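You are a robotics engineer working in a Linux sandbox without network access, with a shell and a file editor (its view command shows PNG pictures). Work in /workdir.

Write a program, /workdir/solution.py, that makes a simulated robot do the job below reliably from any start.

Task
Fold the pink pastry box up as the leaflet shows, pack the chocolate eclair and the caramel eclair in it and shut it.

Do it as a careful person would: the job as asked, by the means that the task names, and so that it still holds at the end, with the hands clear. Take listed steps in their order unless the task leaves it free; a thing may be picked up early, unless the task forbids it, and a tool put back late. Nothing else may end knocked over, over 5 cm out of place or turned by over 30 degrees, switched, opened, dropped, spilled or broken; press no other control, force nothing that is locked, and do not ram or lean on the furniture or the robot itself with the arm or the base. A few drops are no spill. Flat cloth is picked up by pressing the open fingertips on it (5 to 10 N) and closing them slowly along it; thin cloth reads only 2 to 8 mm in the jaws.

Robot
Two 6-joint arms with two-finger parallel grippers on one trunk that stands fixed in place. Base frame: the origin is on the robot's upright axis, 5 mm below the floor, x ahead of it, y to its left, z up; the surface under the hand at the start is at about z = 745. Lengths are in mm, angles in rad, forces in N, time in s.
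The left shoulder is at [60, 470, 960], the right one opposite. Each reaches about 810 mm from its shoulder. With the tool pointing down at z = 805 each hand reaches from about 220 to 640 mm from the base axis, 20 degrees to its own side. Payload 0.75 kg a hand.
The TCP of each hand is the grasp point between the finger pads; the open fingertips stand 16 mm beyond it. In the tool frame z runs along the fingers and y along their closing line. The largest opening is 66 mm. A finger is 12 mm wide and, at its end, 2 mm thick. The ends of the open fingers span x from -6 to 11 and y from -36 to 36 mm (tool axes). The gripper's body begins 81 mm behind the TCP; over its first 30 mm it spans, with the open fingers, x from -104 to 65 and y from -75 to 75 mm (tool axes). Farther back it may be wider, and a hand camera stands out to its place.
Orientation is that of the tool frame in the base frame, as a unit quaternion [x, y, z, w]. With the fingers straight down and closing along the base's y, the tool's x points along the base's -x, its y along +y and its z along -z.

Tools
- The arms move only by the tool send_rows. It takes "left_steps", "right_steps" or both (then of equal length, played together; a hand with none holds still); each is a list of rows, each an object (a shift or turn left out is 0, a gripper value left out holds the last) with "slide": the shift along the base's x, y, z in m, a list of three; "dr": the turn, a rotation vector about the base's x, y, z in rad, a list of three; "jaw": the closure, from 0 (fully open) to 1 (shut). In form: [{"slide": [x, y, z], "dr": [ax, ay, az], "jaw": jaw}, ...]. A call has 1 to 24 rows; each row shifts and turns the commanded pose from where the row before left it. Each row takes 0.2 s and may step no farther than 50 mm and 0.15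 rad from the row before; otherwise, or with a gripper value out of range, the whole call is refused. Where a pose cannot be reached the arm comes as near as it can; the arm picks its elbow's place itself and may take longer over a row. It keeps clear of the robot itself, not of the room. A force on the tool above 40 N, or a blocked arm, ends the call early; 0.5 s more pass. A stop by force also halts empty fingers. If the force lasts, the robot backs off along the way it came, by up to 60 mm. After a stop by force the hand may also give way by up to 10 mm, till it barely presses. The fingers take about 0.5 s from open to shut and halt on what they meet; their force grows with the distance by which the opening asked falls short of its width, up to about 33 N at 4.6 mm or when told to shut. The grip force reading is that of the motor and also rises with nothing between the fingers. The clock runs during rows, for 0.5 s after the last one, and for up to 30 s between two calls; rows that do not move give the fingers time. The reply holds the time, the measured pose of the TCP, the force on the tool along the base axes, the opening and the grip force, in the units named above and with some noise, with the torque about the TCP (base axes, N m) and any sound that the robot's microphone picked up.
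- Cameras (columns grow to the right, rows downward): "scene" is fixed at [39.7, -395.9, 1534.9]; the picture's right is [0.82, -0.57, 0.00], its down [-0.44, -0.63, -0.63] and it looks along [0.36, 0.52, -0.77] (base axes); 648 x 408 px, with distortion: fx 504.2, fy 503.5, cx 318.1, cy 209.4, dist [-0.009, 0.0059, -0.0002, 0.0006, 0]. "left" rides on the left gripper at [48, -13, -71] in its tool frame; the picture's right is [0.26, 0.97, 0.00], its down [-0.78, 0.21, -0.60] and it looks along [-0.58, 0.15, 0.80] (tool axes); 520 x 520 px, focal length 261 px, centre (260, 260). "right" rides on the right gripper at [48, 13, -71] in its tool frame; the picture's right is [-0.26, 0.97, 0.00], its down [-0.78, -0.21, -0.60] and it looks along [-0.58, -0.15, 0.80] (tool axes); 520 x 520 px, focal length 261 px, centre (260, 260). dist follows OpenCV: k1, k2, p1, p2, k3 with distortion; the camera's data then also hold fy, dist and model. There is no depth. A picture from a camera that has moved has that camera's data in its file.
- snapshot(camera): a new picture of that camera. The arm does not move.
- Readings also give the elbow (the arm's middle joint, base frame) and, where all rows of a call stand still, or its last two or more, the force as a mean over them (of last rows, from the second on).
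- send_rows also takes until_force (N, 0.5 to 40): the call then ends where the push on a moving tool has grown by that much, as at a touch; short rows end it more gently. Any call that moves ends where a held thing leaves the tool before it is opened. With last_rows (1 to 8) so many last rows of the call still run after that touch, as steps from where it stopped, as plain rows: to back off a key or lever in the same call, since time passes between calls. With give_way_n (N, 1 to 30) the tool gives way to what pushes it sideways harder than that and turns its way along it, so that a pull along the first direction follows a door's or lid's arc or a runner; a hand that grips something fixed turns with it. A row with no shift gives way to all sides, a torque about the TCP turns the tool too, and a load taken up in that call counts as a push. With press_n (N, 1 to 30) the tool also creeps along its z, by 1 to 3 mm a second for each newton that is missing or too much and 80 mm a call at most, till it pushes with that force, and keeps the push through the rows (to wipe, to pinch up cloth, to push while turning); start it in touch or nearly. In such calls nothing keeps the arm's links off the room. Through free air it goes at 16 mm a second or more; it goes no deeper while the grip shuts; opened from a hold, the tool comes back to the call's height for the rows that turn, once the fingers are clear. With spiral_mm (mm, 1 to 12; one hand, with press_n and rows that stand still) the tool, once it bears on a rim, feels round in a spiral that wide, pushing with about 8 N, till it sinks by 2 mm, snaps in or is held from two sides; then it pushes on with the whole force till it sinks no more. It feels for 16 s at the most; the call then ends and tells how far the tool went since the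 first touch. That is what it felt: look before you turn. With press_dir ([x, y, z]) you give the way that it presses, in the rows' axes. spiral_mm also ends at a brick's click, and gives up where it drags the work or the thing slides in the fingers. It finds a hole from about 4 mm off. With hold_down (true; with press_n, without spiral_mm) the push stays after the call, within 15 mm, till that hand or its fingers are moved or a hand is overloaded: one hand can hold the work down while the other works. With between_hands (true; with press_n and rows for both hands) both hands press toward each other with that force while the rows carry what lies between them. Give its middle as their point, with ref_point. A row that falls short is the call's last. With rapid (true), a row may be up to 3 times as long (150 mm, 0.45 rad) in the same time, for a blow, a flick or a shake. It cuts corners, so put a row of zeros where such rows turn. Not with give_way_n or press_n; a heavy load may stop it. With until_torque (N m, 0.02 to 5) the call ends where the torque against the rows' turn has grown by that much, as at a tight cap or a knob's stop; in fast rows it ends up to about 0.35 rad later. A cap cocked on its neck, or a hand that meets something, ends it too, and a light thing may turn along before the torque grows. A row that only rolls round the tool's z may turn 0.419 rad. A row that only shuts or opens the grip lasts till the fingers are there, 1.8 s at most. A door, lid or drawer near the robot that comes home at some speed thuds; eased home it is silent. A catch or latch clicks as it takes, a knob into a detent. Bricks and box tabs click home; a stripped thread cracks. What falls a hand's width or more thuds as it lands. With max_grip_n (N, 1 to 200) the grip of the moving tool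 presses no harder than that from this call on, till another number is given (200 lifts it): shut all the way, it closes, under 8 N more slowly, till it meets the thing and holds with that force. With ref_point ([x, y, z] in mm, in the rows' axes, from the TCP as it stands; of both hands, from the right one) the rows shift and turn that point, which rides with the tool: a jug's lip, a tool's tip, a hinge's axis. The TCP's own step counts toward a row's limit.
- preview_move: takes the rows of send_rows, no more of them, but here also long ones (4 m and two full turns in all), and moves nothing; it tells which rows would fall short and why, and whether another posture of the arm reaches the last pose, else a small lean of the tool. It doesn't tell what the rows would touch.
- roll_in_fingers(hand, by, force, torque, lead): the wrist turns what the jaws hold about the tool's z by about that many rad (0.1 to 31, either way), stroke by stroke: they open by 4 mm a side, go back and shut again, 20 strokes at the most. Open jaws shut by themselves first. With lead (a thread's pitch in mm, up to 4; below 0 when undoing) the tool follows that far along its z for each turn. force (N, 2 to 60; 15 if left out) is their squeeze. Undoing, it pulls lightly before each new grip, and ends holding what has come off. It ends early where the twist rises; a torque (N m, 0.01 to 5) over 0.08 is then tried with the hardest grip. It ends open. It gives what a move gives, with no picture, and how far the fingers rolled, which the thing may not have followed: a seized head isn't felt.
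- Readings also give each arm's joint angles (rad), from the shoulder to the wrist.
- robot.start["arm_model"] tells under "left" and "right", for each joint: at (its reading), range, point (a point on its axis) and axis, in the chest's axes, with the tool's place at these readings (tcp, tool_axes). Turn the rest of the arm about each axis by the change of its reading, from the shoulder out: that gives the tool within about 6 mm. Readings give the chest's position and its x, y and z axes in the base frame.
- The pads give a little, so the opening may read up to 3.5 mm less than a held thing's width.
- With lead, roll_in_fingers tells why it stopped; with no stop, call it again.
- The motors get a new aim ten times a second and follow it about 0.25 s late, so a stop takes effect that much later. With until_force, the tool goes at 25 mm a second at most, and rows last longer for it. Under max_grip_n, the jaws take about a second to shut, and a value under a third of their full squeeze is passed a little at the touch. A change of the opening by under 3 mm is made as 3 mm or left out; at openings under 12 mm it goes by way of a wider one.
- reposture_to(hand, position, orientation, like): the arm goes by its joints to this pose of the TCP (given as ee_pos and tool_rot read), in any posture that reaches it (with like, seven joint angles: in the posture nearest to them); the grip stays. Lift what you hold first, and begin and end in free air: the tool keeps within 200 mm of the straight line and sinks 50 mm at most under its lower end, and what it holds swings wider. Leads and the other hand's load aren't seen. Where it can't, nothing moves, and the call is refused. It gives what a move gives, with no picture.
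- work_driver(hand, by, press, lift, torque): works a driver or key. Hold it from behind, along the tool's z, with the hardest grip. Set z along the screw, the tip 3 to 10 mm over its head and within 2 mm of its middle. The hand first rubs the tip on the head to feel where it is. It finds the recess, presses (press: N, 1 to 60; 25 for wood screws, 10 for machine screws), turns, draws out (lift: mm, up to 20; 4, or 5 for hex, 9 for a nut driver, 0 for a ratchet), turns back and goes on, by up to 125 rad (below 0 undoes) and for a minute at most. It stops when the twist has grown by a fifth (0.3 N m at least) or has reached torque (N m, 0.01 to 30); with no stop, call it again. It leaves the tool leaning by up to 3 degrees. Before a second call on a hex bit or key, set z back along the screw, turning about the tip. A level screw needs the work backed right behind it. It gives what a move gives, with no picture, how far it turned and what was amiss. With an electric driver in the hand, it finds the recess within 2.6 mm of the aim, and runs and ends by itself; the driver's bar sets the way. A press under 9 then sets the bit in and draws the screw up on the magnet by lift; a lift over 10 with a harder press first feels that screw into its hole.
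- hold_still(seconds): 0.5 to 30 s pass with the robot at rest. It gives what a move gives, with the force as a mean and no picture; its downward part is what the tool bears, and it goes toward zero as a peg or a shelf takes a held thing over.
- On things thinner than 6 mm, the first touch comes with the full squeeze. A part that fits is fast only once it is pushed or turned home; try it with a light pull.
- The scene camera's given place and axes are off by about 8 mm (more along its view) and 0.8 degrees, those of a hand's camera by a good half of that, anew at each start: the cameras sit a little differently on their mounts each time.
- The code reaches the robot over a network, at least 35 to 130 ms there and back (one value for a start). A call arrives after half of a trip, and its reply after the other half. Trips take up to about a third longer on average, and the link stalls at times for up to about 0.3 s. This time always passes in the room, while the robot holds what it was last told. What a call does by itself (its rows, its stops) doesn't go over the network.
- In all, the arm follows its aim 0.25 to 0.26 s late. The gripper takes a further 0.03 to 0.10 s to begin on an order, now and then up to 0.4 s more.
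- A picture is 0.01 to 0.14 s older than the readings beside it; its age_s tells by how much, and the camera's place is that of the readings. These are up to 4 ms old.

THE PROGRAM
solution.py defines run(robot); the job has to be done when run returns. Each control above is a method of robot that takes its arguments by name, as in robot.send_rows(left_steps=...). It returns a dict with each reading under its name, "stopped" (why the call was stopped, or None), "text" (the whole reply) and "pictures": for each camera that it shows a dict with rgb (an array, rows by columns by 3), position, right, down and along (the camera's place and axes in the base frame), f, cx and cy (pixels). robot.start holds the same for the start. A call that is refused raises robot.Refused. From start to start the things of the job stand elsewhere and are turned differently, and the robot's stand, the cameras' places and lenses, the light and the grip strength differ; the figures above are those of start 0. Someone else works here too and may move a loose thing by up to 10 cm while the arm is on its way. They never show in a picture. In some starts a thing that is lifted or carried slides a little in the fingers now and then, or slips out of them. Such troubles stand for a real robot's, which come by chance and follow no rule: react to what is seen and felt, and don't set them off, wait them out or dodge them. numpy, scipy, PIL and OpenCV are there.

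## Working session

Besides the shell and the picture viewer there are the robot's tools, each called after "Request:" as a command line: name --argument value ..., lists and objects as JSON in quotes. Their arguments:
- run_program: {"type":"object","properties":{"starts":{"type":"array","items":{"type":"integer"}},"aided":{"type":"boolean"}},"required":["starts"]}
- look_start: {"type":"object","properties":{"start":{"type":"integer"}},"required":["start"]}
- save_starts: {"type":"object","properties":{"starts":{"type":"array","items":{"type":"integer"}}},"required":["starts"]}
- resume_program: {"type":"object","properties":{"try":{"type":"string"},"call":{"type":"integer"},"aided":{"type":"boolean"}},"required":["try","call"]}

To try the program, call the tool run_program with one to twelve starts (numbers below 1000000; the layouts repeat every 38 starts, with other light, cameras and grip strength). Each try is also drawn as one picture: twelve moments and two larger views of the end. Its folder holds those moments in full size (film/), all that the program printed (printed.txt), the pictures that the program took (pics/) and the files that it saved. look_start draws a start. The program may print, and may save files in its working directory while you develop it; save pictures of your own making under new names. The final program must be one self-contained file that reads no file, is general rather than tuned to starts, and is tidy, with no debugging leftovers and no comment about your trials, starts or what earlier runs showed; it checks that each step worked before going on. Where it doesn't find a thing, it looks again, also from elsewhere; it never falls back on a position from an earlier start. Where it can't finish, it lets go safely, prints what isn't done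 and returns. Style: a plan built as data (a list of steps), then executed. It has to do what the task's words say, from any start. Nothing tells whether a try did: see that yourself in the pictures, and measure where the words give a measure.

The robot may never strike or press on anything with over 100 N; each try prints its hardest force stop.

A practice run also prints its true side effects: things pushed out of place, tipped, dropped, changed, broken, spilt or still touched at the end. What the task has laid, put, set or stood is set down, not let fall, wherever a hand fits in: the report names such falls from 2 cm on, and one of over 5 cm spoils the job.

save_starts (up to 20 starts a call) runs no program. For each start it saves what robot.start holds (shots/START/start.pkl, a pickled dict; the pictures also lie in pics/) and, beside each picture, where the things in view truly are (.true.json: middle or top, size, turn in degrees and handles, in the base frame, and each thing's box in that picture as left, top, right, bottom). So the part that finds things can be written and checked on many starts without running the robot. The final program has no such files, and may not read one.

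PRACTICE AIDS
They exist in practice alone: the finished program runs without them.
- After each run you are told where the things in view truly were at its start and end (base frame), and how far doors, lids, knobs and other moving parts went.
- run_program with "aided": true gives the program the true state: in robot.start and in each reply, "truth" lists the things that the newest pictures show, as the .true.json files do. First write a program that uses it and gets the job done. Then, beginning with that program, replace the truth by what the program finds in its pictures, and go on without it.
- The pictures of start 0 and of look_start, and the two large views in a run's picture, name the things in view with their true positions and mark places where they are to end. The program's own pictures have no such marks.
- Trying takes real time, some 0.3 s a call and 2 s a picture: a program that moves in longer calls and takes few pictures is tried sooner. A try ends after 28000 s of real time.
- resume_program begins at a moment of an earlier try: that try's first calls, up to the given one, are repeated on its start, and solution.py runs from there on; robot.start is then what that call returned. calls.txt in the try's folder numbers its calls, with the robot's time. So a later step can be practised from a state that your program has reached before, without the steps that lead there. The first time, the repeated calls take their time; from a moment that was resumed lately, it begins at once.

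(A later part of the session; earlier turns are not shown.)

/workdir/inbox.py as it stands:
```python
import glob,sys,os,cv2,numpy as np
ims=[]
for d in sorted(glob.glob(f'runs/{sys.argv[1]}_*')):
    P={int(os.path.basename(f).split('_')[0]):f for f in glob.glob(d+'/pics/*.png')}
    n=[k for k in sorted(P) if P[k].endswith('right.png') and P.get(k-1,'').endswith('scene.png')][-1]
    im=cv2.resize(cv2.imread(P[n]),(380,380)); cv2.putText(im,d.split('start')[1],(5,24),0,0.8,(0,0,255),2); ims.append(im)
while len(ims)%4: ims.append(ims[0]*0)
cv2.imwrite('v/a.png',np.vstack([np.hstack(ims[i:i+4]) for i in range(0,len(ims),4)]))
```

View /workdir/v/a.png

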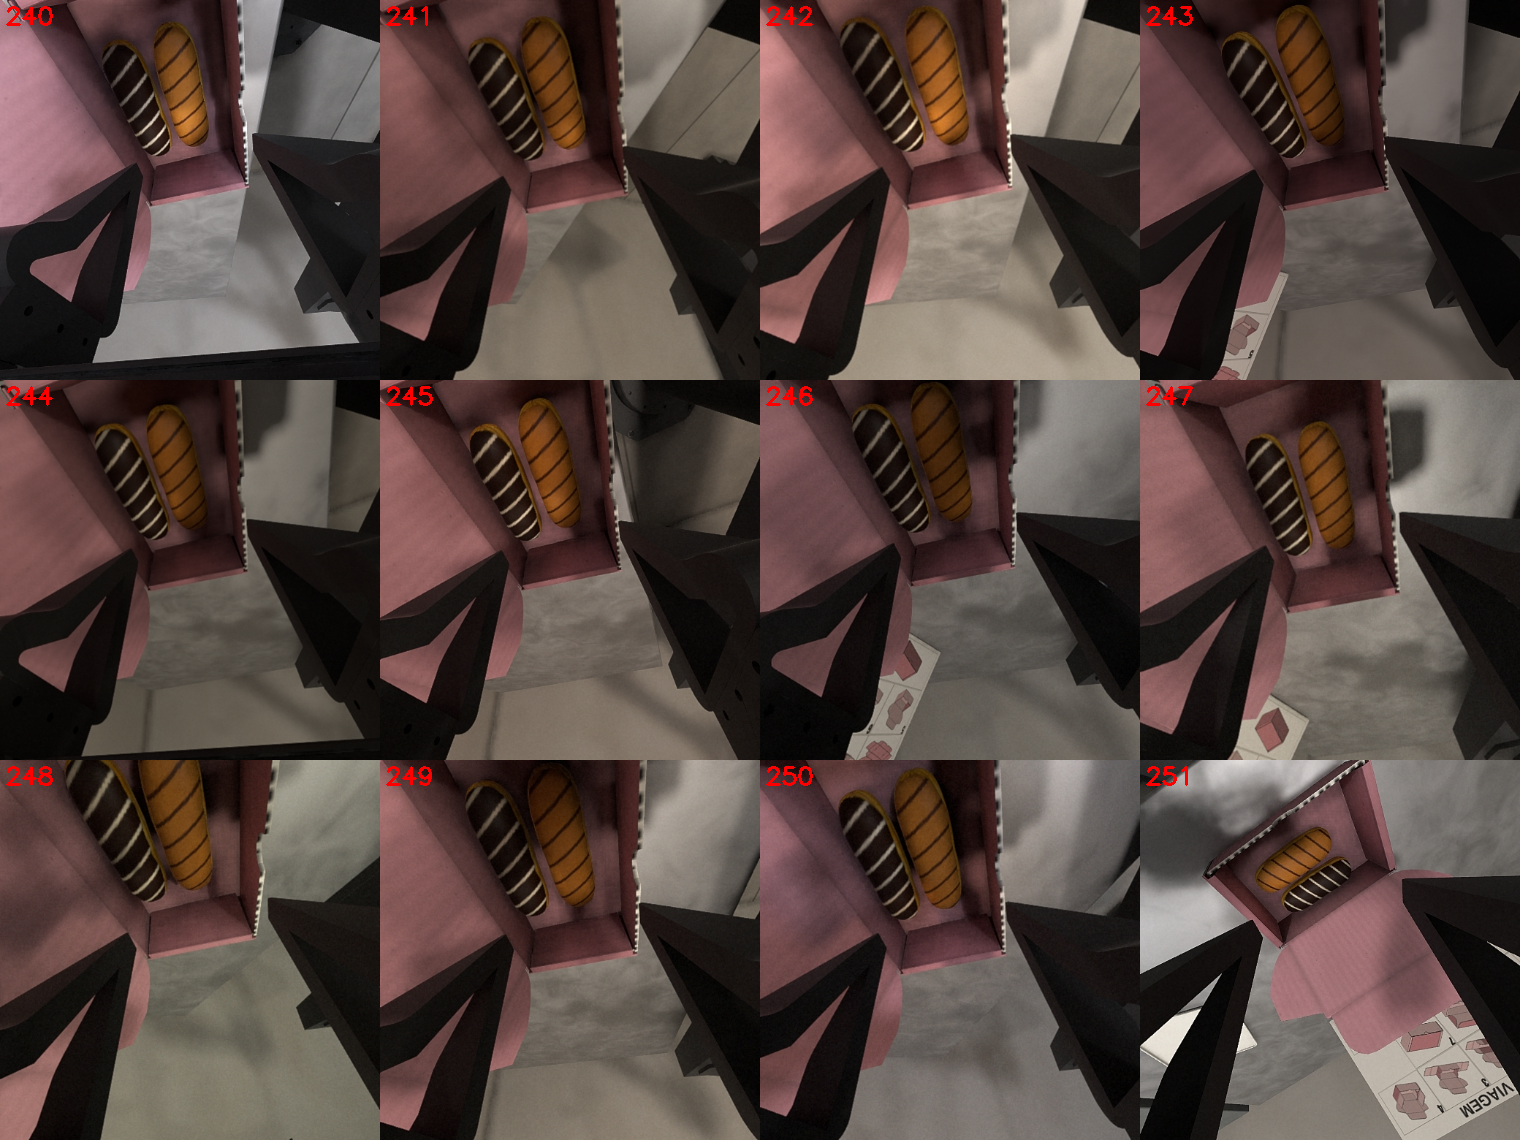

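```bash
cd /workdir; python - <<'E'
import ast,re,collections
s=open('solution.py').read(); t=ast.parse(s)
words=collections.Counter(re.findall(r'[A-Za-z_]\w*',s))
defs=[n.name for n in ast.walk(t) if isinstance(n,(ast.FunctionDef,ast.ClassDef))]
top=[x.id for n in t.body if isinstance(n,ast.Assign) for tt in n.targets for x in ast.walk(tt) if isinstance(x,ast.Name)]
imps=[(a.asname or a.name) for n in t.body if isinstance(n,(ast.Import,ast.ImportFrom)) for a in n.names]
used=collections.Counter([n.id for n in ast.walk(t) if isinstance(n,ast.Name) and isinstance(n.ctx,ast.Load)]+[n.attr for n in ast.walk(t) if isinstance(n,ast.Attribute) and isinstance(n.ctx,ast.Load)])
print('unused',[d for d in defs+top+imps if not used[d] and not d.startswith('__')])
stores={n.attr for n in ast.walk(t) if isinstance(n,ast.Attribute) and isinstance(n.ctx,ast.Store)}
print('attrs never read',[a for a in stores if not used[a]])
for f in ast.walk(t):
    if isinstance(f,ast.FunctionDef):
        L={n.id for n in ast.walk(f) if isinstance(n,ast.Name) and isinstance(n.ctx,ast.Load)}
        S={n.id for n in ast.walk(f) if isinstance(n,ast.Name) and isinstance(n.ctx,ast.Store)}|{a.arg for a in f.args.args}
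        u=[x for x in S-L if x not in('_','self')]
        if u: print(f.name,u)
E
grep -n "#" solution.py | grep -v "# -----" | head; grep -n -i "open(\|truth\|pickle\|print(\|time\.\|trial\|debug" solution.py; head -32 solution.py
```

```text
unused []
attrs never read ['__doc__']
303:# Box frame: the origin is under the floor's middle, x runs to the right, y toward the lid and z up.
2408:            print(f"Could not {step.name}: {trouble}.")
2411:            print("Not done: " + "; ".join(step.name for step in PLAN[number:]) + ".")
"""Fold the pastry box, pack both eclairs and shut it. Lengths are in mm, angles in rad unless named otherwise."""
import heapq
import re
from collections import namedtuple
from itertools import product

import cv2
import numpy as np
from scipy.ndimage import distance_transform_edt, grey_erosion, map_coordinates
from scipy.optimize import least_squares
from scipy.spatial import ConvexHull
from scipy.spatial.transform import Rotation

# ---------------------------------------------------------------- geometry

HANDS = LEFT, RIGHT = "left", "right"
SIDE = {"left": 1, "right": -1}
OTHER = {"left": "right", "right": "left"}


def vec(*values):
    return np.array(values, float)


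UP = vec(0, 0, 1)


def unit(v):
    v = np.asarray(v, float)
    return v / np.linalg.norm(v, axis=-1, keepdims=True)
```

Request:
run_program --starts '[252,253,254,255,256,257,258,259,260,261,262,263]'

```text
start 252: the program ran to its end; ended at 989 s after 523 calls; force stops 0; side effects: none; picture: runs/085_start252/film.png
truly, at the start (base frame, mm): pink pastry box middle [352.0, 126.0, 735.0], turned -55.0 degrees; chocolate eclair middle [453.0, -191.0, 751.0], turned 112.0 degrees; pink pastry box inside top [356.0, 128.0, 737.0], turned -55.0 degrees; caramel eclair middle [522.0, -159.0, 751.0], turned 116.0 degrees; pink pastry box right front ear middle [347.0, -3.0, 735.0], turned to -0.0 degrees (shut 90.0, open 0.0); white eclair tray middle [488.0, -175.0, 738.0], turned 24.0 degrees; pink pastry box left outer wall middle [289.0, 217.0, 735.0], turned to -0.0 degrees (shut 90.0, open 0.0); pink pastry box front wall middle [288.0, 81.0, 735.0], turned to 0.0 degrees (shut 90.0, open 0.0); pink pastry box right inner wall middle [450.0, -16.0, 735.0], turned to -0.0 degrees (shut 90.0, open 0.0); pink pastry box left front ear middle [230.0, 165.0, 735.0], turned to -0.0 degrees (shut 90.0, open 0.0); pink pastry box right wall top middle [433.0, 9.0, 735.0], turned to -0.0 degrees (shut 90.0, open 0.0); pink pastry box back wall middle [417.0, 171.0, 735.0], turned to -0.0 degrees (shut 90.0, open 0.0); pink pastry box left wall top middle [272.0, 242.0, 735.0], turned to -0.0 degrees (shut 90.0, open 0.0); pink pastry box left back ear middle [358.0, 254.0, 735.0], turned to 0.0 degrees (shut 90.0, open 0.0); pink pastry box right outer wall middle [416.0, 34.0, 735.0], turned to -0.0 degrees (shut 90.0, open 0.0);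 pink pastry box left inner wall middle [255.0, 267.0, 735.0], turned to -0.0 degrees (shut 90.0, open 0.0)
truly, at the end (base frame, mm): pink pastry box right wall top middle [393.0, -61.0, 791.0], turned to 90.2 degrees (shut 90.0, open 0.0); pink pastry box right outer wall middle [393.0, -64.0, 763.0], turned to 89.5 degrees (shut 90.0, open 0.0); pink pastry box right lid wing middle [394.0, -51.0, 768.0], turned to 94.8 degrees (shut 90.0, open 0.0); pink pastry box right inner wall middle [393.0, -57.0, 764.0], turned to 89.1 degrees (shut 90.0, open 0.0); pink pastry box left wall top middle [399.0, 99.0, 791.0], turned to 89.1 degrees (shut 90.0, open 0.0); white eclair tray middle [488.0, -175.0, 738.0], turned 24.0 degrees; pink pastry box left outer wall middle [399.0, 103.0, 763.0], turned to 89.5 degrees (shut 90.0, open 0.0); pink pastry box left inner wall middle [399.0, 96.0, 764.0], turned to 90.1 degrees (shut 90.0, open 0.0); pink pastry box left lid wing middle [400.0, 90.0, 768.0], turned to 92.6 degrees (shut 90.0, open 0.0); pink pastry box lid middle [396.0, 19.0, 788.0], turned to 91.5 degrees (shut 90.0, open 0.0); pink pastry box front wall middle [344.0, 21.0, 763.0], turned to 89.3 degrees (shut 90.0, open 0.0); pink pastry box tuck flap middle [347.0, 21.0, 762.0], turned to 88.0 degrees (shut 90.0, open 0.0); pink pastry box back wall middle [447.0, 17.0, 763.0], turned to 91.2 degrees (shut 90.0, open 0.0)
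truly, parts that move: pink pastry box right front ear turns from 90 (shut) to 0 (open) degrees: -0 at the start, -8.2 to 155.8 on the way, 89.4 at the end; pink pastry box left outer wall turns from 90 (shut) to 0 (open) degrees: -0 at the start, -0 to 90.5 on the way, 89.5 at the end; pink pastry box front wall turns from 90 (shut) to 0 (open) degrees: 0 at the start, 0 to 90.2 on the way, 89.3 at the end; pink pastry box right inner wall turns from 90 (shut) to 0 (open) degrees: -0 at the start, -0 to 108.8 on the way, 89.1 at the end; pink pastry box left front ear turns from 90 (shut) to 0 (open) degrees: -0 at the start, -0 to 152.8 on the way, 89.4 at the end; pink pastry box right wall top turns from 90 (shut) to 0 (open) degrees: -0 at the start, -0 to 98.1 on the way, 90.2 at the end; pink pastry box back wall turns from 90 (shut) to 0 (open) degrees: -0 at the start, -0 to 149.7 on the way, 91.2 at the end; pink pastry box left wall top turns from 90 (shut) to 0 (open) degrees: -0 at the start, -0 to 97.5 on the way, 89.1 at the end

start 253: the program ran to its end; ended at 971 s after 513 calls; force stops 0; side effects: none; picture: runs/085_start253/film.png
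truly, at the start (base frame, mm): pink pastry box middle [376.0, 84.0, 743.0], turned -96.0 degrees; chocolate eclair middle [536.0, -244.0, 759.0], turned -114.0 degrees; pink pastry box inside top [380.0, 84.0, 745.0], turned -96.0 degrees; caramel eclair middle [465.0, -216.0, 758.0], turned -110.0 degrees; cake pillar middle [404.0, -857.0, 807.0], turned -99.0 degrees; cake pillar middle [396.0, -907.0, 807.0], turned -99.0 degrees; pink pastry box front wall middle [297.0, 93.0, 743.0], turned to 0.0 degrees (shut 90.0, open 0.0); small cake middle [220.0, -935.0, 777.0], turned -99.0 degrees; cake pillar middle [389.0, -956.0, 807.0], turned -99.0 degrees; pink pastry box left front ear middle [309.0, 194.0, 743.0], turned to -0.0 degrees (shut 90.0, open 0.0); pink pastry box left outer wall middle [388.0, 195.0, 743.0], turned to -0.0 degrees (shut 90.0, open 0.0); pink pastry box back wall middle [454.0, 76.0, 743.0], turned to -0.0 degrees (shut 90.0, open 0.0); pink pastry box right front ear middle [288.0, -9.0, 743.0], turned to -0.0 degrees (shut 90.0, open 0.0); pillar block middle [393.0, -931.0, 762.0], turned -99.0 degrees; pink pastry box right outer wall middle [364.0, -26.0, 743.0], turned to -0.0 degrees (shut 90.0, open 0.0); pink pastry box left wall top middle [391.0, 225.0, 743.0], turned to -0.0 degrees (shut 90.0, open 0.0)
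truly, at the end (base frame, mm): pink pastry box right wall top middle [380.0, -82.0, 798.0], turned to 89.6 degrees (shut 90.0, open 0.0); pink pastry box right outer wall middle [380.0, -86.0, 771.0], turned to 89.5 degrees (shut 90.0, open 0.0); pink pastry box right lid wing middle [381.0, -73.0, 776.0], turned to 94.7 degrees (shut 90.0, open 0.0); pink pastry box right inner wall middle [380.0, -79.0, 772.0], turned to 89.6 degrees (shut 90.0, open 0.0); pink pastry box lid middle [383.0, -2.0, 796.0], turned to 91.5 degrees (shut 90.0, open 0.0); pink pastry box left wall top middle [385.0, 78.0, 798.0], turned to 89.2 degrees (shut 90.0, open 0.0); pink pastry box front wall middle [331.0, -1.0, 771.0], turned to 89.3 degrees (shut 90.0, open 0.0); pink pastry box tuck flap middle [334.0, -1.0, 770.0], turned to 88.0 degrees (shut 90.0, open 0.0); white eclair tray middle [500.0, -230.0, 746.0], turned 158.0 degrees; pink pastry box left outer wall middle [386.0, 81.0, 771.0], turned to 89.5 degrees (shut 90.0, open 0.0); pink pastry box left inner wall middle [385.0, 74.0, 772.0], turned to 90.0 degrees (shut 90.0, open 0.0); pink pastry box left lid wing middle [386.0, 69.0, 776.0], turned to 93.3 degrees (shut 90.0, open 0.0); pink pastry box back wall middle [434.0, -4.0, 771.0], turned to 91.2 degrees (shut 90.0, open 0.0)
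truly, parts that move: pink pastry box front wall turns from 90 (shut) to 0 (open) degrees: 0 at the start, 0 to 90.1 on the way, 89.3 at the end; pink pastry box left front ear turns from 90 (shut) to 0 (open) degrees: -0 at the start, -0 to 165.8 on the way, 89.4 at the end; pink pastry box left outer wall turns from 90 (shut) to 0 (open) degrees: -0 at the start, -0 to 90.6 on the way, 89.5 at the end; pink pastry box back wall turns from 90 (shut) to 0 (open) degrees: -0 at the start, -0 to 151 on the way, 91.2 at the end; pink pastry box right front ear turns from 90 (shut) to 0 (open) degrees: -0 at the start, -1.5 to 159.7 on the way, 89.4 at the end; pink pastry box right outer wall turns from 90 (shut) to 0 (open) degrees: -0 at the start, -0 to 90.5 on the way, 89.5 at the end; pink pastry box left wall top turns from 90 (shut) to 0 (open) degrees: -0 at the start, -0.1 to 89.4 on the way, 89.2 at the end; pink pastry box left inner wall turns from 90 (shut) to 0 (open) degrees: -0 at the start, -0 to 109.8 on the way, 90 at the end

start 254: the program ran to its end; ended at 993 s after 519 calls; force stops 0; side effects: none; picture: runs/085_start254/film.png
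truly, at the start (base frame, mm): pink pastry box middle [370.0, 99.0, 741.0], turned -88.0 degrees; chocolate eclair middle [284.0, -449.0, 756.0], turned 123.0 degrees; pink pastry box inside top [374.0, 99.0, 742.0], turned -88.0 degrees; caramel eclair middle [346.0, -406.0, 756.0], turned 127.0 degrees; pink pastry box right front ear middle [297.0, -7.0, 741.0], turned to -0.0 degrees (shut 90.0, open 0.0); pink pastry box front wall middle [291.0, 95.0, 741.0], turned to 0.0 degrees (shut 90.0, open 0.0); pink pastry box right outer wall middle [374.0, -12.0, 741.0], turned to -0.0 degrees (shut 90.0, open 0.0); pink pastry box right wall top middle [376.0, -43.0, 741.0], turned to -0.0 degrees (shut 90.0, open 0.0); pink pastry box right inner wall middle [377.0, -73.0, 741.0], turned to -0.0 degrees (shut 90.0, open 0.0); pink pastry box right back ear middle [452.0, 0.0, 741.0], turned to 0.0 degrees (shut 90.0, open 0.0); pink pastry box back wall middle [449.0, 102.0, 741.0], turned to -0.0 degrees (shut 90.0, open 0.0); pink pastry box left front ear middle [288.0, 198.0, 741.0], turned to -0.0 degrees (shut 90.0, open 0.0); white eclair tray middle [315.0, -427.0, 743.0], turned 35.0 degrees; pink pastry box left outer wall middle [365.0, 210.0, 741.0], turned to -0.0 degrees (shut 90.0, open 0.0); pink pastry box left wall top middle [364.0, 240.0, 741.0], turned to -0.0 degrees (shut 90.0, open 0.0); pink pastry box right lid wing middle [530.0, 13.0, 741.0], turned to 0.0 degrees (shut 90.0, open 0.0)
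truly, at the end (base frame, mm): pink pastry box right wall top middle [379.0, -85.0, 796.0], turned to 90.0 degrees (shut 90.0, open 0.0); pink pastry box right outer wall middle [379.0, -89.0, 769.0], turned to 89.5 degrees (shut 90.0, open 0.0); pink pastry box right lid wing middle [380.0, -76.0, 774.0], turned to 92.6 degrees (shut 90.0, open 0.0); pink pastry box right inner wall middle [379.0, -82.0, 769.0], turned to 89.3 degrees (shut 90.0, open 0.0); pink pastry box lid middle [382.0, -5.0, 793.0], turned to 91.5 degrees (shut 90.0, open 0.0); pink pastry box left wall top middle [383.0, 75.0, 796.0], turned to 90.2 degrees (shut 90.0, open 0.0); pink pastry box front wall middle [329.0, -4.0, 768.0], turned to 89.3 degrees (shut 90.0, open 0.0); pink pastry box tuck flap middle [332.0, -4.0, 767.0], turned to 88.1 degrees (shut 90.0, open 0.0); pink pastry box left outer wall middle [384.0, 78.0, 769.0], turned to 89.5 degrees (shut 90.0, open 0.0); pink pastry box left inner wall middle [383.0, 71.0, 769.0], turned to 89.1 degrees (shut 90.0, open 0.0); pink pastry box left lid wing middle [384.0, 66.0, 774.0], turned to 92.8 degrees (shut 90.0, open 0.0); pink pastry box back wall middle [432.0, -7.0, 768.0], turned to 91.2 degrees (shut 90.0, open 0.0); white eclair tray middle [315.0, -427.0, 743.0], turned 35.0 degrees
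truly, parts that move: pink pastry box right front ear turns from 90 (shut) to 0 (open) degrees: -0 at the start, -1.6 to 162.5 on the way, 89.4 at the end; pink pastry box front wall turns from 90 (shut) to 0 (open) degrees: 0 at the start, 0 to 89.8 on the way, 89.3 at the end; pink pastry box right outer wall turns from 90 (shut) to 0 (open) degrees: -0 at the start, -0 to 90.5 on the way, 89.5 at the end; pink pastry box right wall top turns from 90 (shut) to 0 (open) degrees: -0 at the start, -0 to 98.3 on the way, 90 at the end; pink pastry box right inner wall turns from 90 (shut) to 0 (open) degrees: -0 at the start, -0 to 108.7 on the way, 89.3 at the end; pink pastry box right back ear turns from 90 (shut) to 0 (open) degrees: 0 at the start, -39.8 to 154.5 on the way, 89.4 at the end; pink pastry box back wall turns from 90 (shut) to 0 (open) degrees: -0 at the start, -0 to 151.5 on the way, 91.2 at the end; pink pastry box left front ear turns from 90 (shut) to 0 (open) degrees: -0 at the start, -0 to 156.5 on the way, 89.4 at the end

start 255: the program ran to its end; ended at 1070 s after 560 calls; force stops 1, the hardest at 40 N; side effects: none; picture: runs/085_start255/film.png
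truly, at the start (base frame, mm): pink pastry box middle [317.0, 15.0, 732.0], turned -102.0 degrees; chocolate eclair middle [256.0, -389.0, 748.0], turned -166.0 degrees; pink pastry box inside top [321.0, 14.0, 734.0], turned -102.0 degrees; caramel eclair middle [235.0, -316.0, 748.0], turned -162.0 degrees; pink pastry box back wall middle [394.0, -2.0, 732.0], turned to -0.0 degrees (shut 90.0, open 0.0); pink pastry box left back ear middle [415.0, 98.0, 732.0], turned to 0.0 degrees (shut 90.0, open 0.0); pink pastry box left outer wall middle [341.0, 123.0, 732.0], turned to -0.0 degrees (shut 90.0, open 0.0); pink pastry box front wall middle [240.0, 32.0, 732.0], turned to 0.0 degrees (shut 90.0, open 0.0); pink pastry box right back ear middle [371.0, -102.0, 732.0], turned to 0.0 degrees (shut 90.0, open 0.0); pink pastry box lid middle [470.0, -19.0, 732.0], turned to -0.0 degrees (shut 90.0, open 0.0); pink pastry box right outer wall middle [293.0, -94.0, 732.0], turned to -0.0 degrees (shut 90.0, open 0.0); pink pastry box left wall top middle [348.0, 153.0, 732.0], turned to -0.0 degrees (shut 90.0, open 0.0); pink pastry box left front ear middle [263.0, 131.0, 732.0], turned to -0.0 degrees (shut 90.0, open 0.0); pink pastry box left lid wing middle [490.0, 71.0, 732.0], turned to 0.0 degrees (shut 90.0, open 0.0); pink pastry box right wall top middle [286.0, -124.0, 732.0], turned to -0.0 degrees (shut 90.0, open 0.0); pink pastry box right front ear middle [219.0, -68.0, 732.0], turned to -0.0 degrees (shut 90.0, open 0.0)
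truly, at the end (base frame, mm): pink pastry box right wall top middle [380.0, -81.0, 788.0], turned to 89.7 degrees (shut 90.0, open 0.0); pink pastry box right outer wall middle [380.0, -84.0, 760.0], turned to 89.5 degrees (shut 90.0, open 0.0); pink pastry box right lid wing middle [381.0, -72.0, 765.0], turned to 92.7 degrees (shut 90.0, open 0.0); pink pastry box right inner wall middle [380.0, -77.0, 761.0], turned to 89.6 degrees (shut 90.0, open 0.0); pink pastry box lid middle [381.0, -1.0, 785.0], turned to 91.5 degrees (shut 90.0, open 0.0); pink pastry box left wall top middle [381.0, 80.0, 787.0], turned to 90.7 degrees (shut 90.0, open 0.0); white eclair tray middle [248.0, -355.0, 735.0], turned 107.0 degrees; pink pastry box front wall middle [329.0, -1.0, 760.0], turned to 89.3 degrees (shut 90.0, open 0.0); pink pastry box tuck flap middle [332.0, -1.0, 759.0], turned to 88.0 degrees (shut 90.0, open 0.0); pink pastry box left outer wall middle [381.0, 83.0, 760.0], turned to 89.5 degrees (shut 90.0, open 0.0); pink pastry box left inner wall middle [381.0, 76.0, 761.0], turned to 88.5 degrees (shut 90.0, open 0.0); pink pastry box back wall middle [431.0, -1.0, 760.0], turned to 91.2 degrees (shut 90.0, open 0.0)
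truly, parts that move: pink pastry box back wall turns from 90 (shut) to 0 (open) degrees: -0 at the start, -0 to 151.1 on the way, 91.2 at the end; pink pastry box left back ear turns from 90 (shut) to 0 (open) degrees: 0 at the start, -38.5 to 147.9 on the way, 89.4 at the end; pink pastry box left outer wall turns from 90 (shut) to 0 (open) degrees: -0 at the start, -0 to 90.5 on the way, 89.5 at the end; pink pastry box front wall turns from 90 (shut) to 0 (open) degrees: 0 at the start, 0 to 89.9 on the way, 89.3 at the end; pink pastry box right back ear turns from 90 (shut) to 0 (open) degrees: 0 at the start, -38.5 to 151.3 on the way, 89.4 at the end; pink pastry box lid turns from 90 (shut) to 0 (open) degrees: -0 at the start, -49.4 to 91.5 on the way, 91.5 at the end; pink pastry box right outer wall turns from 90 (shut) to 0 (open) degrees: -0 at the start, -0 to 90.5 on the way, 89.5 at the end; pink pastry box left wall top turns from 90 (shut) to 0 (open) degrees: -0 at the start, -0 to 98 on the way, 90.7 at the end
Could not put the tray back: stopped in row 11 (right hand): the force on the tool passed its limit at 40 N (the readings are from after the stop); the commanded pose is now the measured one.

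start 256: the program ran to its end; ended at 1099 s after 577 calls; force stops 0; side effects: none; picture: runs/085_start256/film.png
truly, at the start (base frame, mm): pink pastry box middle [372.0, 339.0, 748.0], turned -54.0 degrees; chocolate eclair middle [461.0, -22.0, 763.0], turned -6.0 degrees; pink pastry box inside top [375.0, 341.0, 750.0], turned -54.0 degrees; caramel eclair middle [456.0, -98.0, 763.0], turned -2.0 degrees; pink pastry box left outer wall middle [306.0, 429.0, 748.0], turned to -0.0 degrees (shut 90.0, open 0.0); small cake middle [608.0, -706.0, 782.0], turned -76.0 degrees; pink pastry box front wall middle [308.0, 293.0, 748.0], turned to 0.0 degrees (shut 90.0, open 0.0); pink pastry box back wall middle [436.0, 386.0, 748.0], turned to -0.0 degrees (shut 90.0, open 0.0); pink pastry box left front ear middle [249.0, 376.0, 748.0], turned to -0.0 degrees (shut 90.0, open 0.0); pink pastry box left back ear middle [374.0, 467.0, 748.0], turned to 0.0 degrees (shut 90.0, open 0.0); pink pastry box left wall top middle [288.0, 454.0, 748.0], turned to -0.0 degrees (shut 90.0, open 0.0); pink pastry box left inner wall middle [270.0, 478.0, 748.0], turned to -0.0 degrees (shut 90.0, open 0.0); pink pastry box right outer wall middle [437.0, 249.0, 748.0], turned to -0.0 degrees (shut 90.0, open 0.0); pink pastry box right front ear middle [370.0, 211.0, 748.0], turned to -0.0 degrees (shut 90.0, open 0.0); pink pastry box right back ear middle [495.0, 302.0, 748.0], turned to 0.0 degrees (shut 90.0, open 0.0); pink pastry box lid middle [498.0, 431.0, 748.0], turned to -0.0 degrees (shut 90.0, open 0.0)
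truly, at the end (base frame, mm): pink pastry box left wall top middle [396.0, 213.0, 803.0], turned to 89.3 degrees (shut 90.0, open 0.0); pink pastry box left lid wing middle [397.0, 204.0, 781.0], turned to 93.2 degrees (shut 90.0, open 0.0); pink pastry box left outer wall middle [397.0, 216.0, 776.0], turned to 89.5 degrees (shut 90.0, open 0.0); pink pastry box lid middle [394.0, 133.0, 801.0], turned to 91.4 degrees (shut 90.0, open 0.0); pink pastry box front wall middle [341.0, 135.0, 775.0], turned to 89.3 degrees (shut 90.0, open 0.0); pink pastry box back wall middle [444.0, 131.0, 776.0], turned to 91.1 degrees (shut 90.0, open 0.0); pink pastry box right wall top middle [390.0, 53.0, 803.0], turned to 89.8 degrees (shut 90.0, open 0.0); white eclair tray middle [462.0, -65.0, 751.0], turned -94.0 degrees; pink pastry box right inner wall middle [390.0, 57.0, 777.0], turned to 89.5 degrees (shut 90.0, open 0.0); pink pastry box right outer wall middle [390.0, 49.0, 776.0], turned to 89.5 degrees (shut 90.0, open 0.0)
truly, parts that move: pink pastry box left outer wall turns from 90 (shut) to 0 (open) degrees: -0 at the start, -0 to 90.5 on the way, 89.5 at the end; pink pastry box front wall turns from 90 (shut) to 0 (open) degrees: 0 at the start, 0 to 90.5 on the way, 89.3 at the end; pink pastry box back wall turns from 90 (shut) to 0 (open) degrees: -0 at the start, -0 to 150.6 on the way, 91.1 at the end; pink pastry box left front ear turns from 90 (shut) to 0 (open) degrees: -0 at the start, -0 to 155 on the way, 89.4 at the end; pink pastry box left back ear turns from 90 (shut) to 0 (open) degrees: 0 at the start, -36.6 to 148.2 on the way, 89.4 at the end; pink pastry box left wall top turns from 90 (shut) to 0 (open) degrees: -0 at the start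, -0 to 97.4 on the way, 89.3 at the end; pink pastry box left inner wall turns from 90 (shut) to 0 (open) degrees: -0 at the start, -0 to 110.1 on the way, 90 at the end; pink pastry box right outer wall turns from 90 (shut) to 0 (open) degrees: -0 at the start, -0 to 90.5 on the way, 89.5 at the end

start 257: the program ran to its end; ended at 1052 s after 555 calls; force stops 0; side effects: none; picture: runs/085_start257/film.png
truly, at the start (base frame, mm): pink pastry box middle [372.0, 211.0, 739.0], turned -90.0 degrees; chocolate eclair middle [500.0, -148.0, 754.0], turned -51.0 degrees; pink pastry box inside top [376.0, 211.0, 740.0], turned -90.0 degrees; caramel eclair middle [443.0, -198.0, 754.0], turned -47.0 degrees; pink pastry box back wall middle [452.0, 211.0, 739.0], turned to -0.0 degrees (shut 90.0, open 0.0); pink pastry box left back ear middle [450.0, 313.0, 739.0], turned to 0.0 degrees (shut 90.0, open 0.0); pink pastry box left outer wall middle [373.0, 322.0, 739.0], turned to -0.0 degrees (shut 90.0, open 0.0); pink pastry box lid middle [529.0, 210.0, 739.0], turned to -0.0 degrees (shut 90.0, open 0.0); pink pastry box left lid wing middle [530.0, 302.0, 739.0], turned to 0.0 degrees (shut 90.0, open 0.0); pink pastry box left wall top middle [373.0, 353.0, 739.0], turned to -0.0 degrees (shut 90.0, open 0.0); pink pastry box front wall middle [294.0, 211.0, 739.0], turned to 0.0 degrees (shut 90.0, open 0.0); pink pastry box left inner wall middle [373.0, 383.0, 739.0], turned to -0.0 degrees (shut 90.0, open 0.0); pink pastry box left front ear middle [295.0, 313.0, 739.0], turned to -0.0 degrees (shut 90.0, open 0.0); pink pastry box right back ear middle [450.0, 108.0, 739.0], turned to 0.0 degrees (shut 90.0, open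 0.0); pink pastry box right outer wall middle [372.0, 100.0, 739.0], turned to -0.0 degrees (shut 90.0, open 0.0); pink pastry box right lid wing middle [529.0, 118.0, 739.0], turned to 0.0 degrees (shut 90.0, open 0.0)
truly, at the end (base frame, mm): pink pastry box right wall top middle [382.0, -59.0, 794.0], turned to 89.8 degrees (shut 90.0, open 0.0); pink pastry box right outer wall middle [381.0, -62.0, 767.0], turned to 89.5 degrees (shut 90.0, open 0.0); pink pastry box right lid wing middle [383.0, -49.0, 772.0], turned to 94.4 degrees (shut 90.0, open 0.0); pink pastry box right inner wall middle [382.0, -55.0, 767.0], turned to 89.4 degrees (shut 90.0, open 0.0); pink pastry box left wall top middle [388.0, 101.0, 794.0], turned to 92.1 degrees (shut 90.0, open 0.0); white eclair tray middle [473.0, -172.0, 741.0], turned -140.0 degrees; pink pastry box left outer wall middle [388.0, 105.0, 767.0], turned to 89.5 degrees (shut 90.0, open 0.0); pink pastry box left lid wing middle [389.0, 92.0, 772.0], turned to 93.6 degrees (shut 90.0, open 0.0); pink pastry box lid middle [385.0, 21.0, 792.0], turned to 91.5 degrees (shut 90.0, open 0.0); pink pastry box front wall middle [333.0, 23.0, 766.0], turned to 89.3 degrees (shut 90.0, open 0.0); pink pastry box tuck flap middle [336.0, 23.0, 765.0], turned to 88.0 degrees (shut 90.0, open 0.0); pink pastry box back wall middle [436.0, 19.0, 767.0], turned to 91.1 degrees (shut 90.0, open 0.0)
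truly, parts that move: pink pastry box back wall turns from 90 (shut) to 0 (open) degrees: -0 at the start, -0 to 153.4 on the way, 91.1 at the end; pink pastry box left back ear turns from 90 (shut) to 0 (open) degrees: 0 at the start, -46.8 to 149.4 on the way, 89.4 at the end; pink pastry box left outer wall turns from 90 (shut) to 0 (open) degrees: -0 at the start, -0 to 90.5 on the way, 89.5 at the end; pink pastry box lid turns from 90 (shut) to 0 (open) degrees: -0 at the start, -51.7 to 91.5 on the way, 91.5 at the end; pink pastry box left lid wing turns from 90 (shut) to 0 (open) degrees: 0 at the start, -11.5 to 172 on the way, 93.6 at the end; pink pastry box left wall top turns from 90 (shut) to 0 (open) degrees: -0 at the start, -0 to 94.8 on the way, 92.1 at the end; pink pastry box front wall turns from 90 (shut) to 0 (open) degrees: 0 at the start, 0 to 89.8 on the way, 89.3 at the end; pink pastry box left inner wall turns from 90 (shut) to 0 (open) degrees: -0 at the start, -0 to 108.5 on the way, 87.1 at the end

start 258: the program ran to its end; ended at 1150 s after 576 calls; force stops 0; side effects: none; picture: runs/085_start258/film.png
truly, at the start (base frame, mm): pink pastry box middle [323.0, 277.0, 742.0], turned -81.0 degrees; chocolate eclair middle [328.0, -91.0, 758.0], turned 84.0 degrees; pink pastry box inside top [327.0, 277.0, 744.0], turned -81.0 degrees; caramel eclair middle [404.0, -96.0, 757.0], turned 88.0 degrees; white eclair tray middle [366.0, -93.0, 745.0], turned -4.0 degrees; pink pastry box right inner wall middle [348.0, 107.0, 742.0], turned to -0.0 degrees (shut 90.0, open 0.0); pink pastry box right wall top middle [344.0, 136.0, 742.0], turned to -0.0 degrees (shut 90.0, open 0.0); pink pastry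 box right front ear middle [261.0, 164.0, 742.0], turned to -0.0 degrees (shut 90.0, open 0.0); pink pastry box right outer wall middle [339.0, 167.0, 742.0], turned to -0.0 degrees (shut 90.0, open 0.0); pink pastry box right back ear middle [414.0, 187.0, 742.0], turned to 0.0 degrees (shut 90.0, open 0.0); pink pastry box left back ear middle [384.0, 389.0, 742.0], turned to 0.0 degrees (shut 90.0, open 0.0); pink pastry box back wall middle [401.0, 288.0, 742.0], turned to -0.0 degrees (shut 90.0, open 0.0); pink pastry box left lid wing middle [464.0, 391.0, 742.0], turned to 0.0 degrees (shut 90.0, open 0.0); pink pastry box front wall middle [245.0, 265.0, 742.0], turned to 0.0 degrees (shut 90.0, open 0.0); pink pastry box left outer wall middle [306.0, 386.0, 742.0], turned to -0.0 degrees (shut 90.0, open 0.0); pink pastry box lid middle [477.0, 300.0, 742.0], turned to -0.0 degrees (shut 90.0, open 0.0)
truly, at the end (base frame, mm): pink pastry box left wall top middle [385.0, 179.0, 797.0], turned to 89.5 degrees (shut 90.0, open 0.0); pink pastry box left outer wall middle [385.0, 183.0, 770.0], turned to 89.5 degrees (shut 90.0, open 0.0); pink pastry box left lid wing middle [386.0, 170.0, 775.0], turned to 93.1 degrees (shut 90.0, open 0.0); pink pastry box left inner wall middle [385.0, 176.0, 771.0], turned to 89.8 degrees (shut 90.0, open 0.0); pink pastry box lid middle [386.0, 99.0, 795.0], turned to 91.5 degrees (shut 90.0, open 0.0); white eclair tray middle [370.0, -94.0, 745.0], turned -4.0 degrees; pink pastry box front wall middle [333.0, 99.0, 769.0], turned to 89.3 degrees (shut 90.0, open 0.0); pink pastry box tuck flap middle [336.0, 99.0, 769.0], turned to 88.0 degrees (shut 90.0, open 0.0); pink pastry box right wall top middle [385.0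, 19.0, 797.0], turned to 90.7 degrees (shut 90.0, open 0.0); pink pastry box back wall middle [436.0, 99.0, 770.0], turned to 91.1 degrees (shut 90.0, open 0.0); pink pastry box right outer wall middle [385.0, 16.0, 770.0], turned to 89.5 degrees (shut 90.0, open 0.0); pink pastry box right inner wall middle [385.0, 23.0, 771.0], turned to 88.5 degrees (shut 90.0, open 0.0); pink pastry box right lid wing middle [386.0, 29.0, 775.0], turned to 95.1 degrees (shut 90.0, open 0.0); leaflet middle [689.0, 129.0, 873.0], turned -99.0 degrees
truly, parts that move: pink pastry box right inner wall turns from 90 (shut) to 0 (open) degrees: -0 at the start, -0 to 109.4 on the way, 88.5 at the end; pink pastry box right wall top turns from 90 (shut) to 0 (open) degrees: -0 at the start, -0 to 97.7 on the way, 90.7 at the end; pink pastry box right front ear turns from 90 (shut) to 0 (open) degrees: -0 at the start, -9.1 to 157.7 on the way, 89.4 at the end; pink pastry box right outer wall turns from 90 (shut) to 0 (open) degrees: -0 at the start, -0 to 90.5 on the way, 89.5 at the end; pink pastry box right back ear turns from 90 (shut) to 0 (open) degrees: 0 at the start, -32.7 to 151.8 on the way, 89.4 at the end; pink pastry box left back ear turns from 90 (shut) to 0 (open) degrees: 0 at the start, -32.7 to 148.2 on the way, 89.4 at the end; pink pastry box back wall turns from 90 (shut) to 0 (open) degrees: -0 at the start, -0 to 149.6 on the way, 91.1 at the end; pink pastry box left lid wing turns from 90 (shut) to 0 (open) degrees: 0 at the start, -12.4 to 172 on the way, 93.1 at the end

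start 259: the program ran to its end; ended at 1089 s after 561 calls; force stops 0; side effects: none; picture: runs/085_start259/film.png
truly, at the start (base frame, mm): pink pastry box middle [391.0, 268.0, 733.0], turned -59.0 degrees; chocolate eclair middle [464.0, -96.0, 748.0], turned -78.0 degrees; pink pastry box inside top [394.0, 270.0, 734.0], turned -59.0 degrees; caramel eclair middle [391.0, -114.0, 748.0], turned -74.0 degrees; pink pastry box front wall middle [324.0, 227.0, 733.0], turned to 0.0 degrees (shut 90.0, open 0.0); pink pastry box left front ear middle [271.0, 315.0, 733.0], turned to -0.0 degrees (shut 90.0, open 0.0); pink pastry box left outer wall middle [333.0, 363.0, 733.0], turned to -0.0 degrees (shut 90.0, open 0.0); pink pastry box left wall top middle [317.0, 389.0, 733.0], turned to -0.0 degrees (shut 90.0, open 0.0); pink pastry box right front ear middle [378.0, 140.0, 733.0], turned to -0.0 degrees (shut 90.0, open 0.0); pink pastry box back wall middle [458.0, 309.0, 733.0], turned to -0.0 degrees (shut 90.0, open 0.0); pink pastry box right outer wall middle [449.0, 173.0, 733.0], turned to -0.0 degrees (shut 90.0, open 0.0); pink pastry box left back ear middle [403.0, 396.0, 733.0], turned to 0.0 degrees (shut 90.0, open 0.0); pink pastry box left inner wall middle [301.0, 415.0, 733.0], turned to -0.0 degrees (shut 90.0, open 0.0); white eclair tray middle [427.0, -105.0, 735.0], turned -166.0 degrees; pink pastry box right wall top middle [465.0, 147.0, 733.0], turned to -0.0 degrees (shut 90.0, open 0.0); pink pastry box right back ear middle [510.0, 221.0, 733.0], turned to 0.0 degrees (shut 90.0, open 0.0)
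truly, at the end (base frame, mm): pink pastry box left wall top middle [387.0, 174.0, 788.0], turned to 89.4 degrees (shut 90.0, open 0.0); pink pastry box left outer wall middle [387.0, 178.0, 760.0], turned to 89.5 degrees (shut 90.0, open 0.0); pink pastry box left lid wing middle [388.0, 165.0, 765.0], turned to 94.5 degrees (shut 90.0, open 0.0); pink pastry box lid middle [389.0, 94.0, 785.0], turned to 91.5 degrees (shut 90.0, open 0.0); white eclair tray middle [430.0, -107.0, 735.0], turned -166.0 degrees; pink pastry box front wall middle [337.0, 93.0, 760.0], turned to 89.3 degrees (shut 90.0, open 0.0); pink pastry box tuck flap middle [340.0, 93.0, 759.0], turned to 88.0 degrees (shut 90.0, open 0.0); pink pastry box right wall top middle [390.0, 14.0, 788.0], turned to 89.9 degrees (shut 90.0, open 0.0); pink pastry box back wall middle [439.0, 95.0, 760.0], turned to 91.1 degrees (shut 90.0, open 0.0); pink pastry box right outer wall middle [390.0, 11.0, 760.0], turned to 89.5 degrees (shut 90.0, open 0.0); pink pastry box right inner wall middle [390.0, 18.0, 761.0], turned to 89.4 degrees (shut 90.0, open 0.0); pink pastry box right lid wing middle [391.0, 24.0, 765.0], turned to 93.8 degrees (shut 90.0, open 0.0)
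truly, parts that move: pink pastry box front wall turns from 90 (shut) to 0 (open) degrees: 0 at the start, 0 to 89.9 on the way, 89.3 at the end; pink pastry box left front ear turns from 90 (shut) to 0 (open) degrees: -0 at the start, -0 to 159.4 on the way, 89.4 at the end; pink pastry box left outer wall turns from 90 (shut) to 0 (open) degrees: -0 at the start, -0 to 90.5 on the way, 89.5 at the end; pink pastry box left wall top turns from 90 (shut) to 0 (open) degrees: -0 at the start, -0 to 94.5 on the way, 89.4 at the end; pink pastry box right front ear turns from 90 (shut) to 0 (open) degrees: -0 at the start, -6.3 to 159 on the way, 89.4 at the end; pink pastry box back wall turns from 90 (shut) to 0 (open) degrees: -0 at the start, -0 to 148.5 on the way, 91.1 at the end; pink pastry box right outer wall turns from 90 (shut) to 0 (open) degrees: -0 at the start, -0 to 90.5 on the way, 89.5 at the end; pink pastry box left back ear turns from 90 (shut) to 0 (open) degrees: 0 at the start, -28.1 to 147.4 on the way, 89.4 at the end

start 260: the program ran to its end; ended at 1040 s after 553 calls; force stops 0; side effects: none; picture: runs/085_start260/film.png
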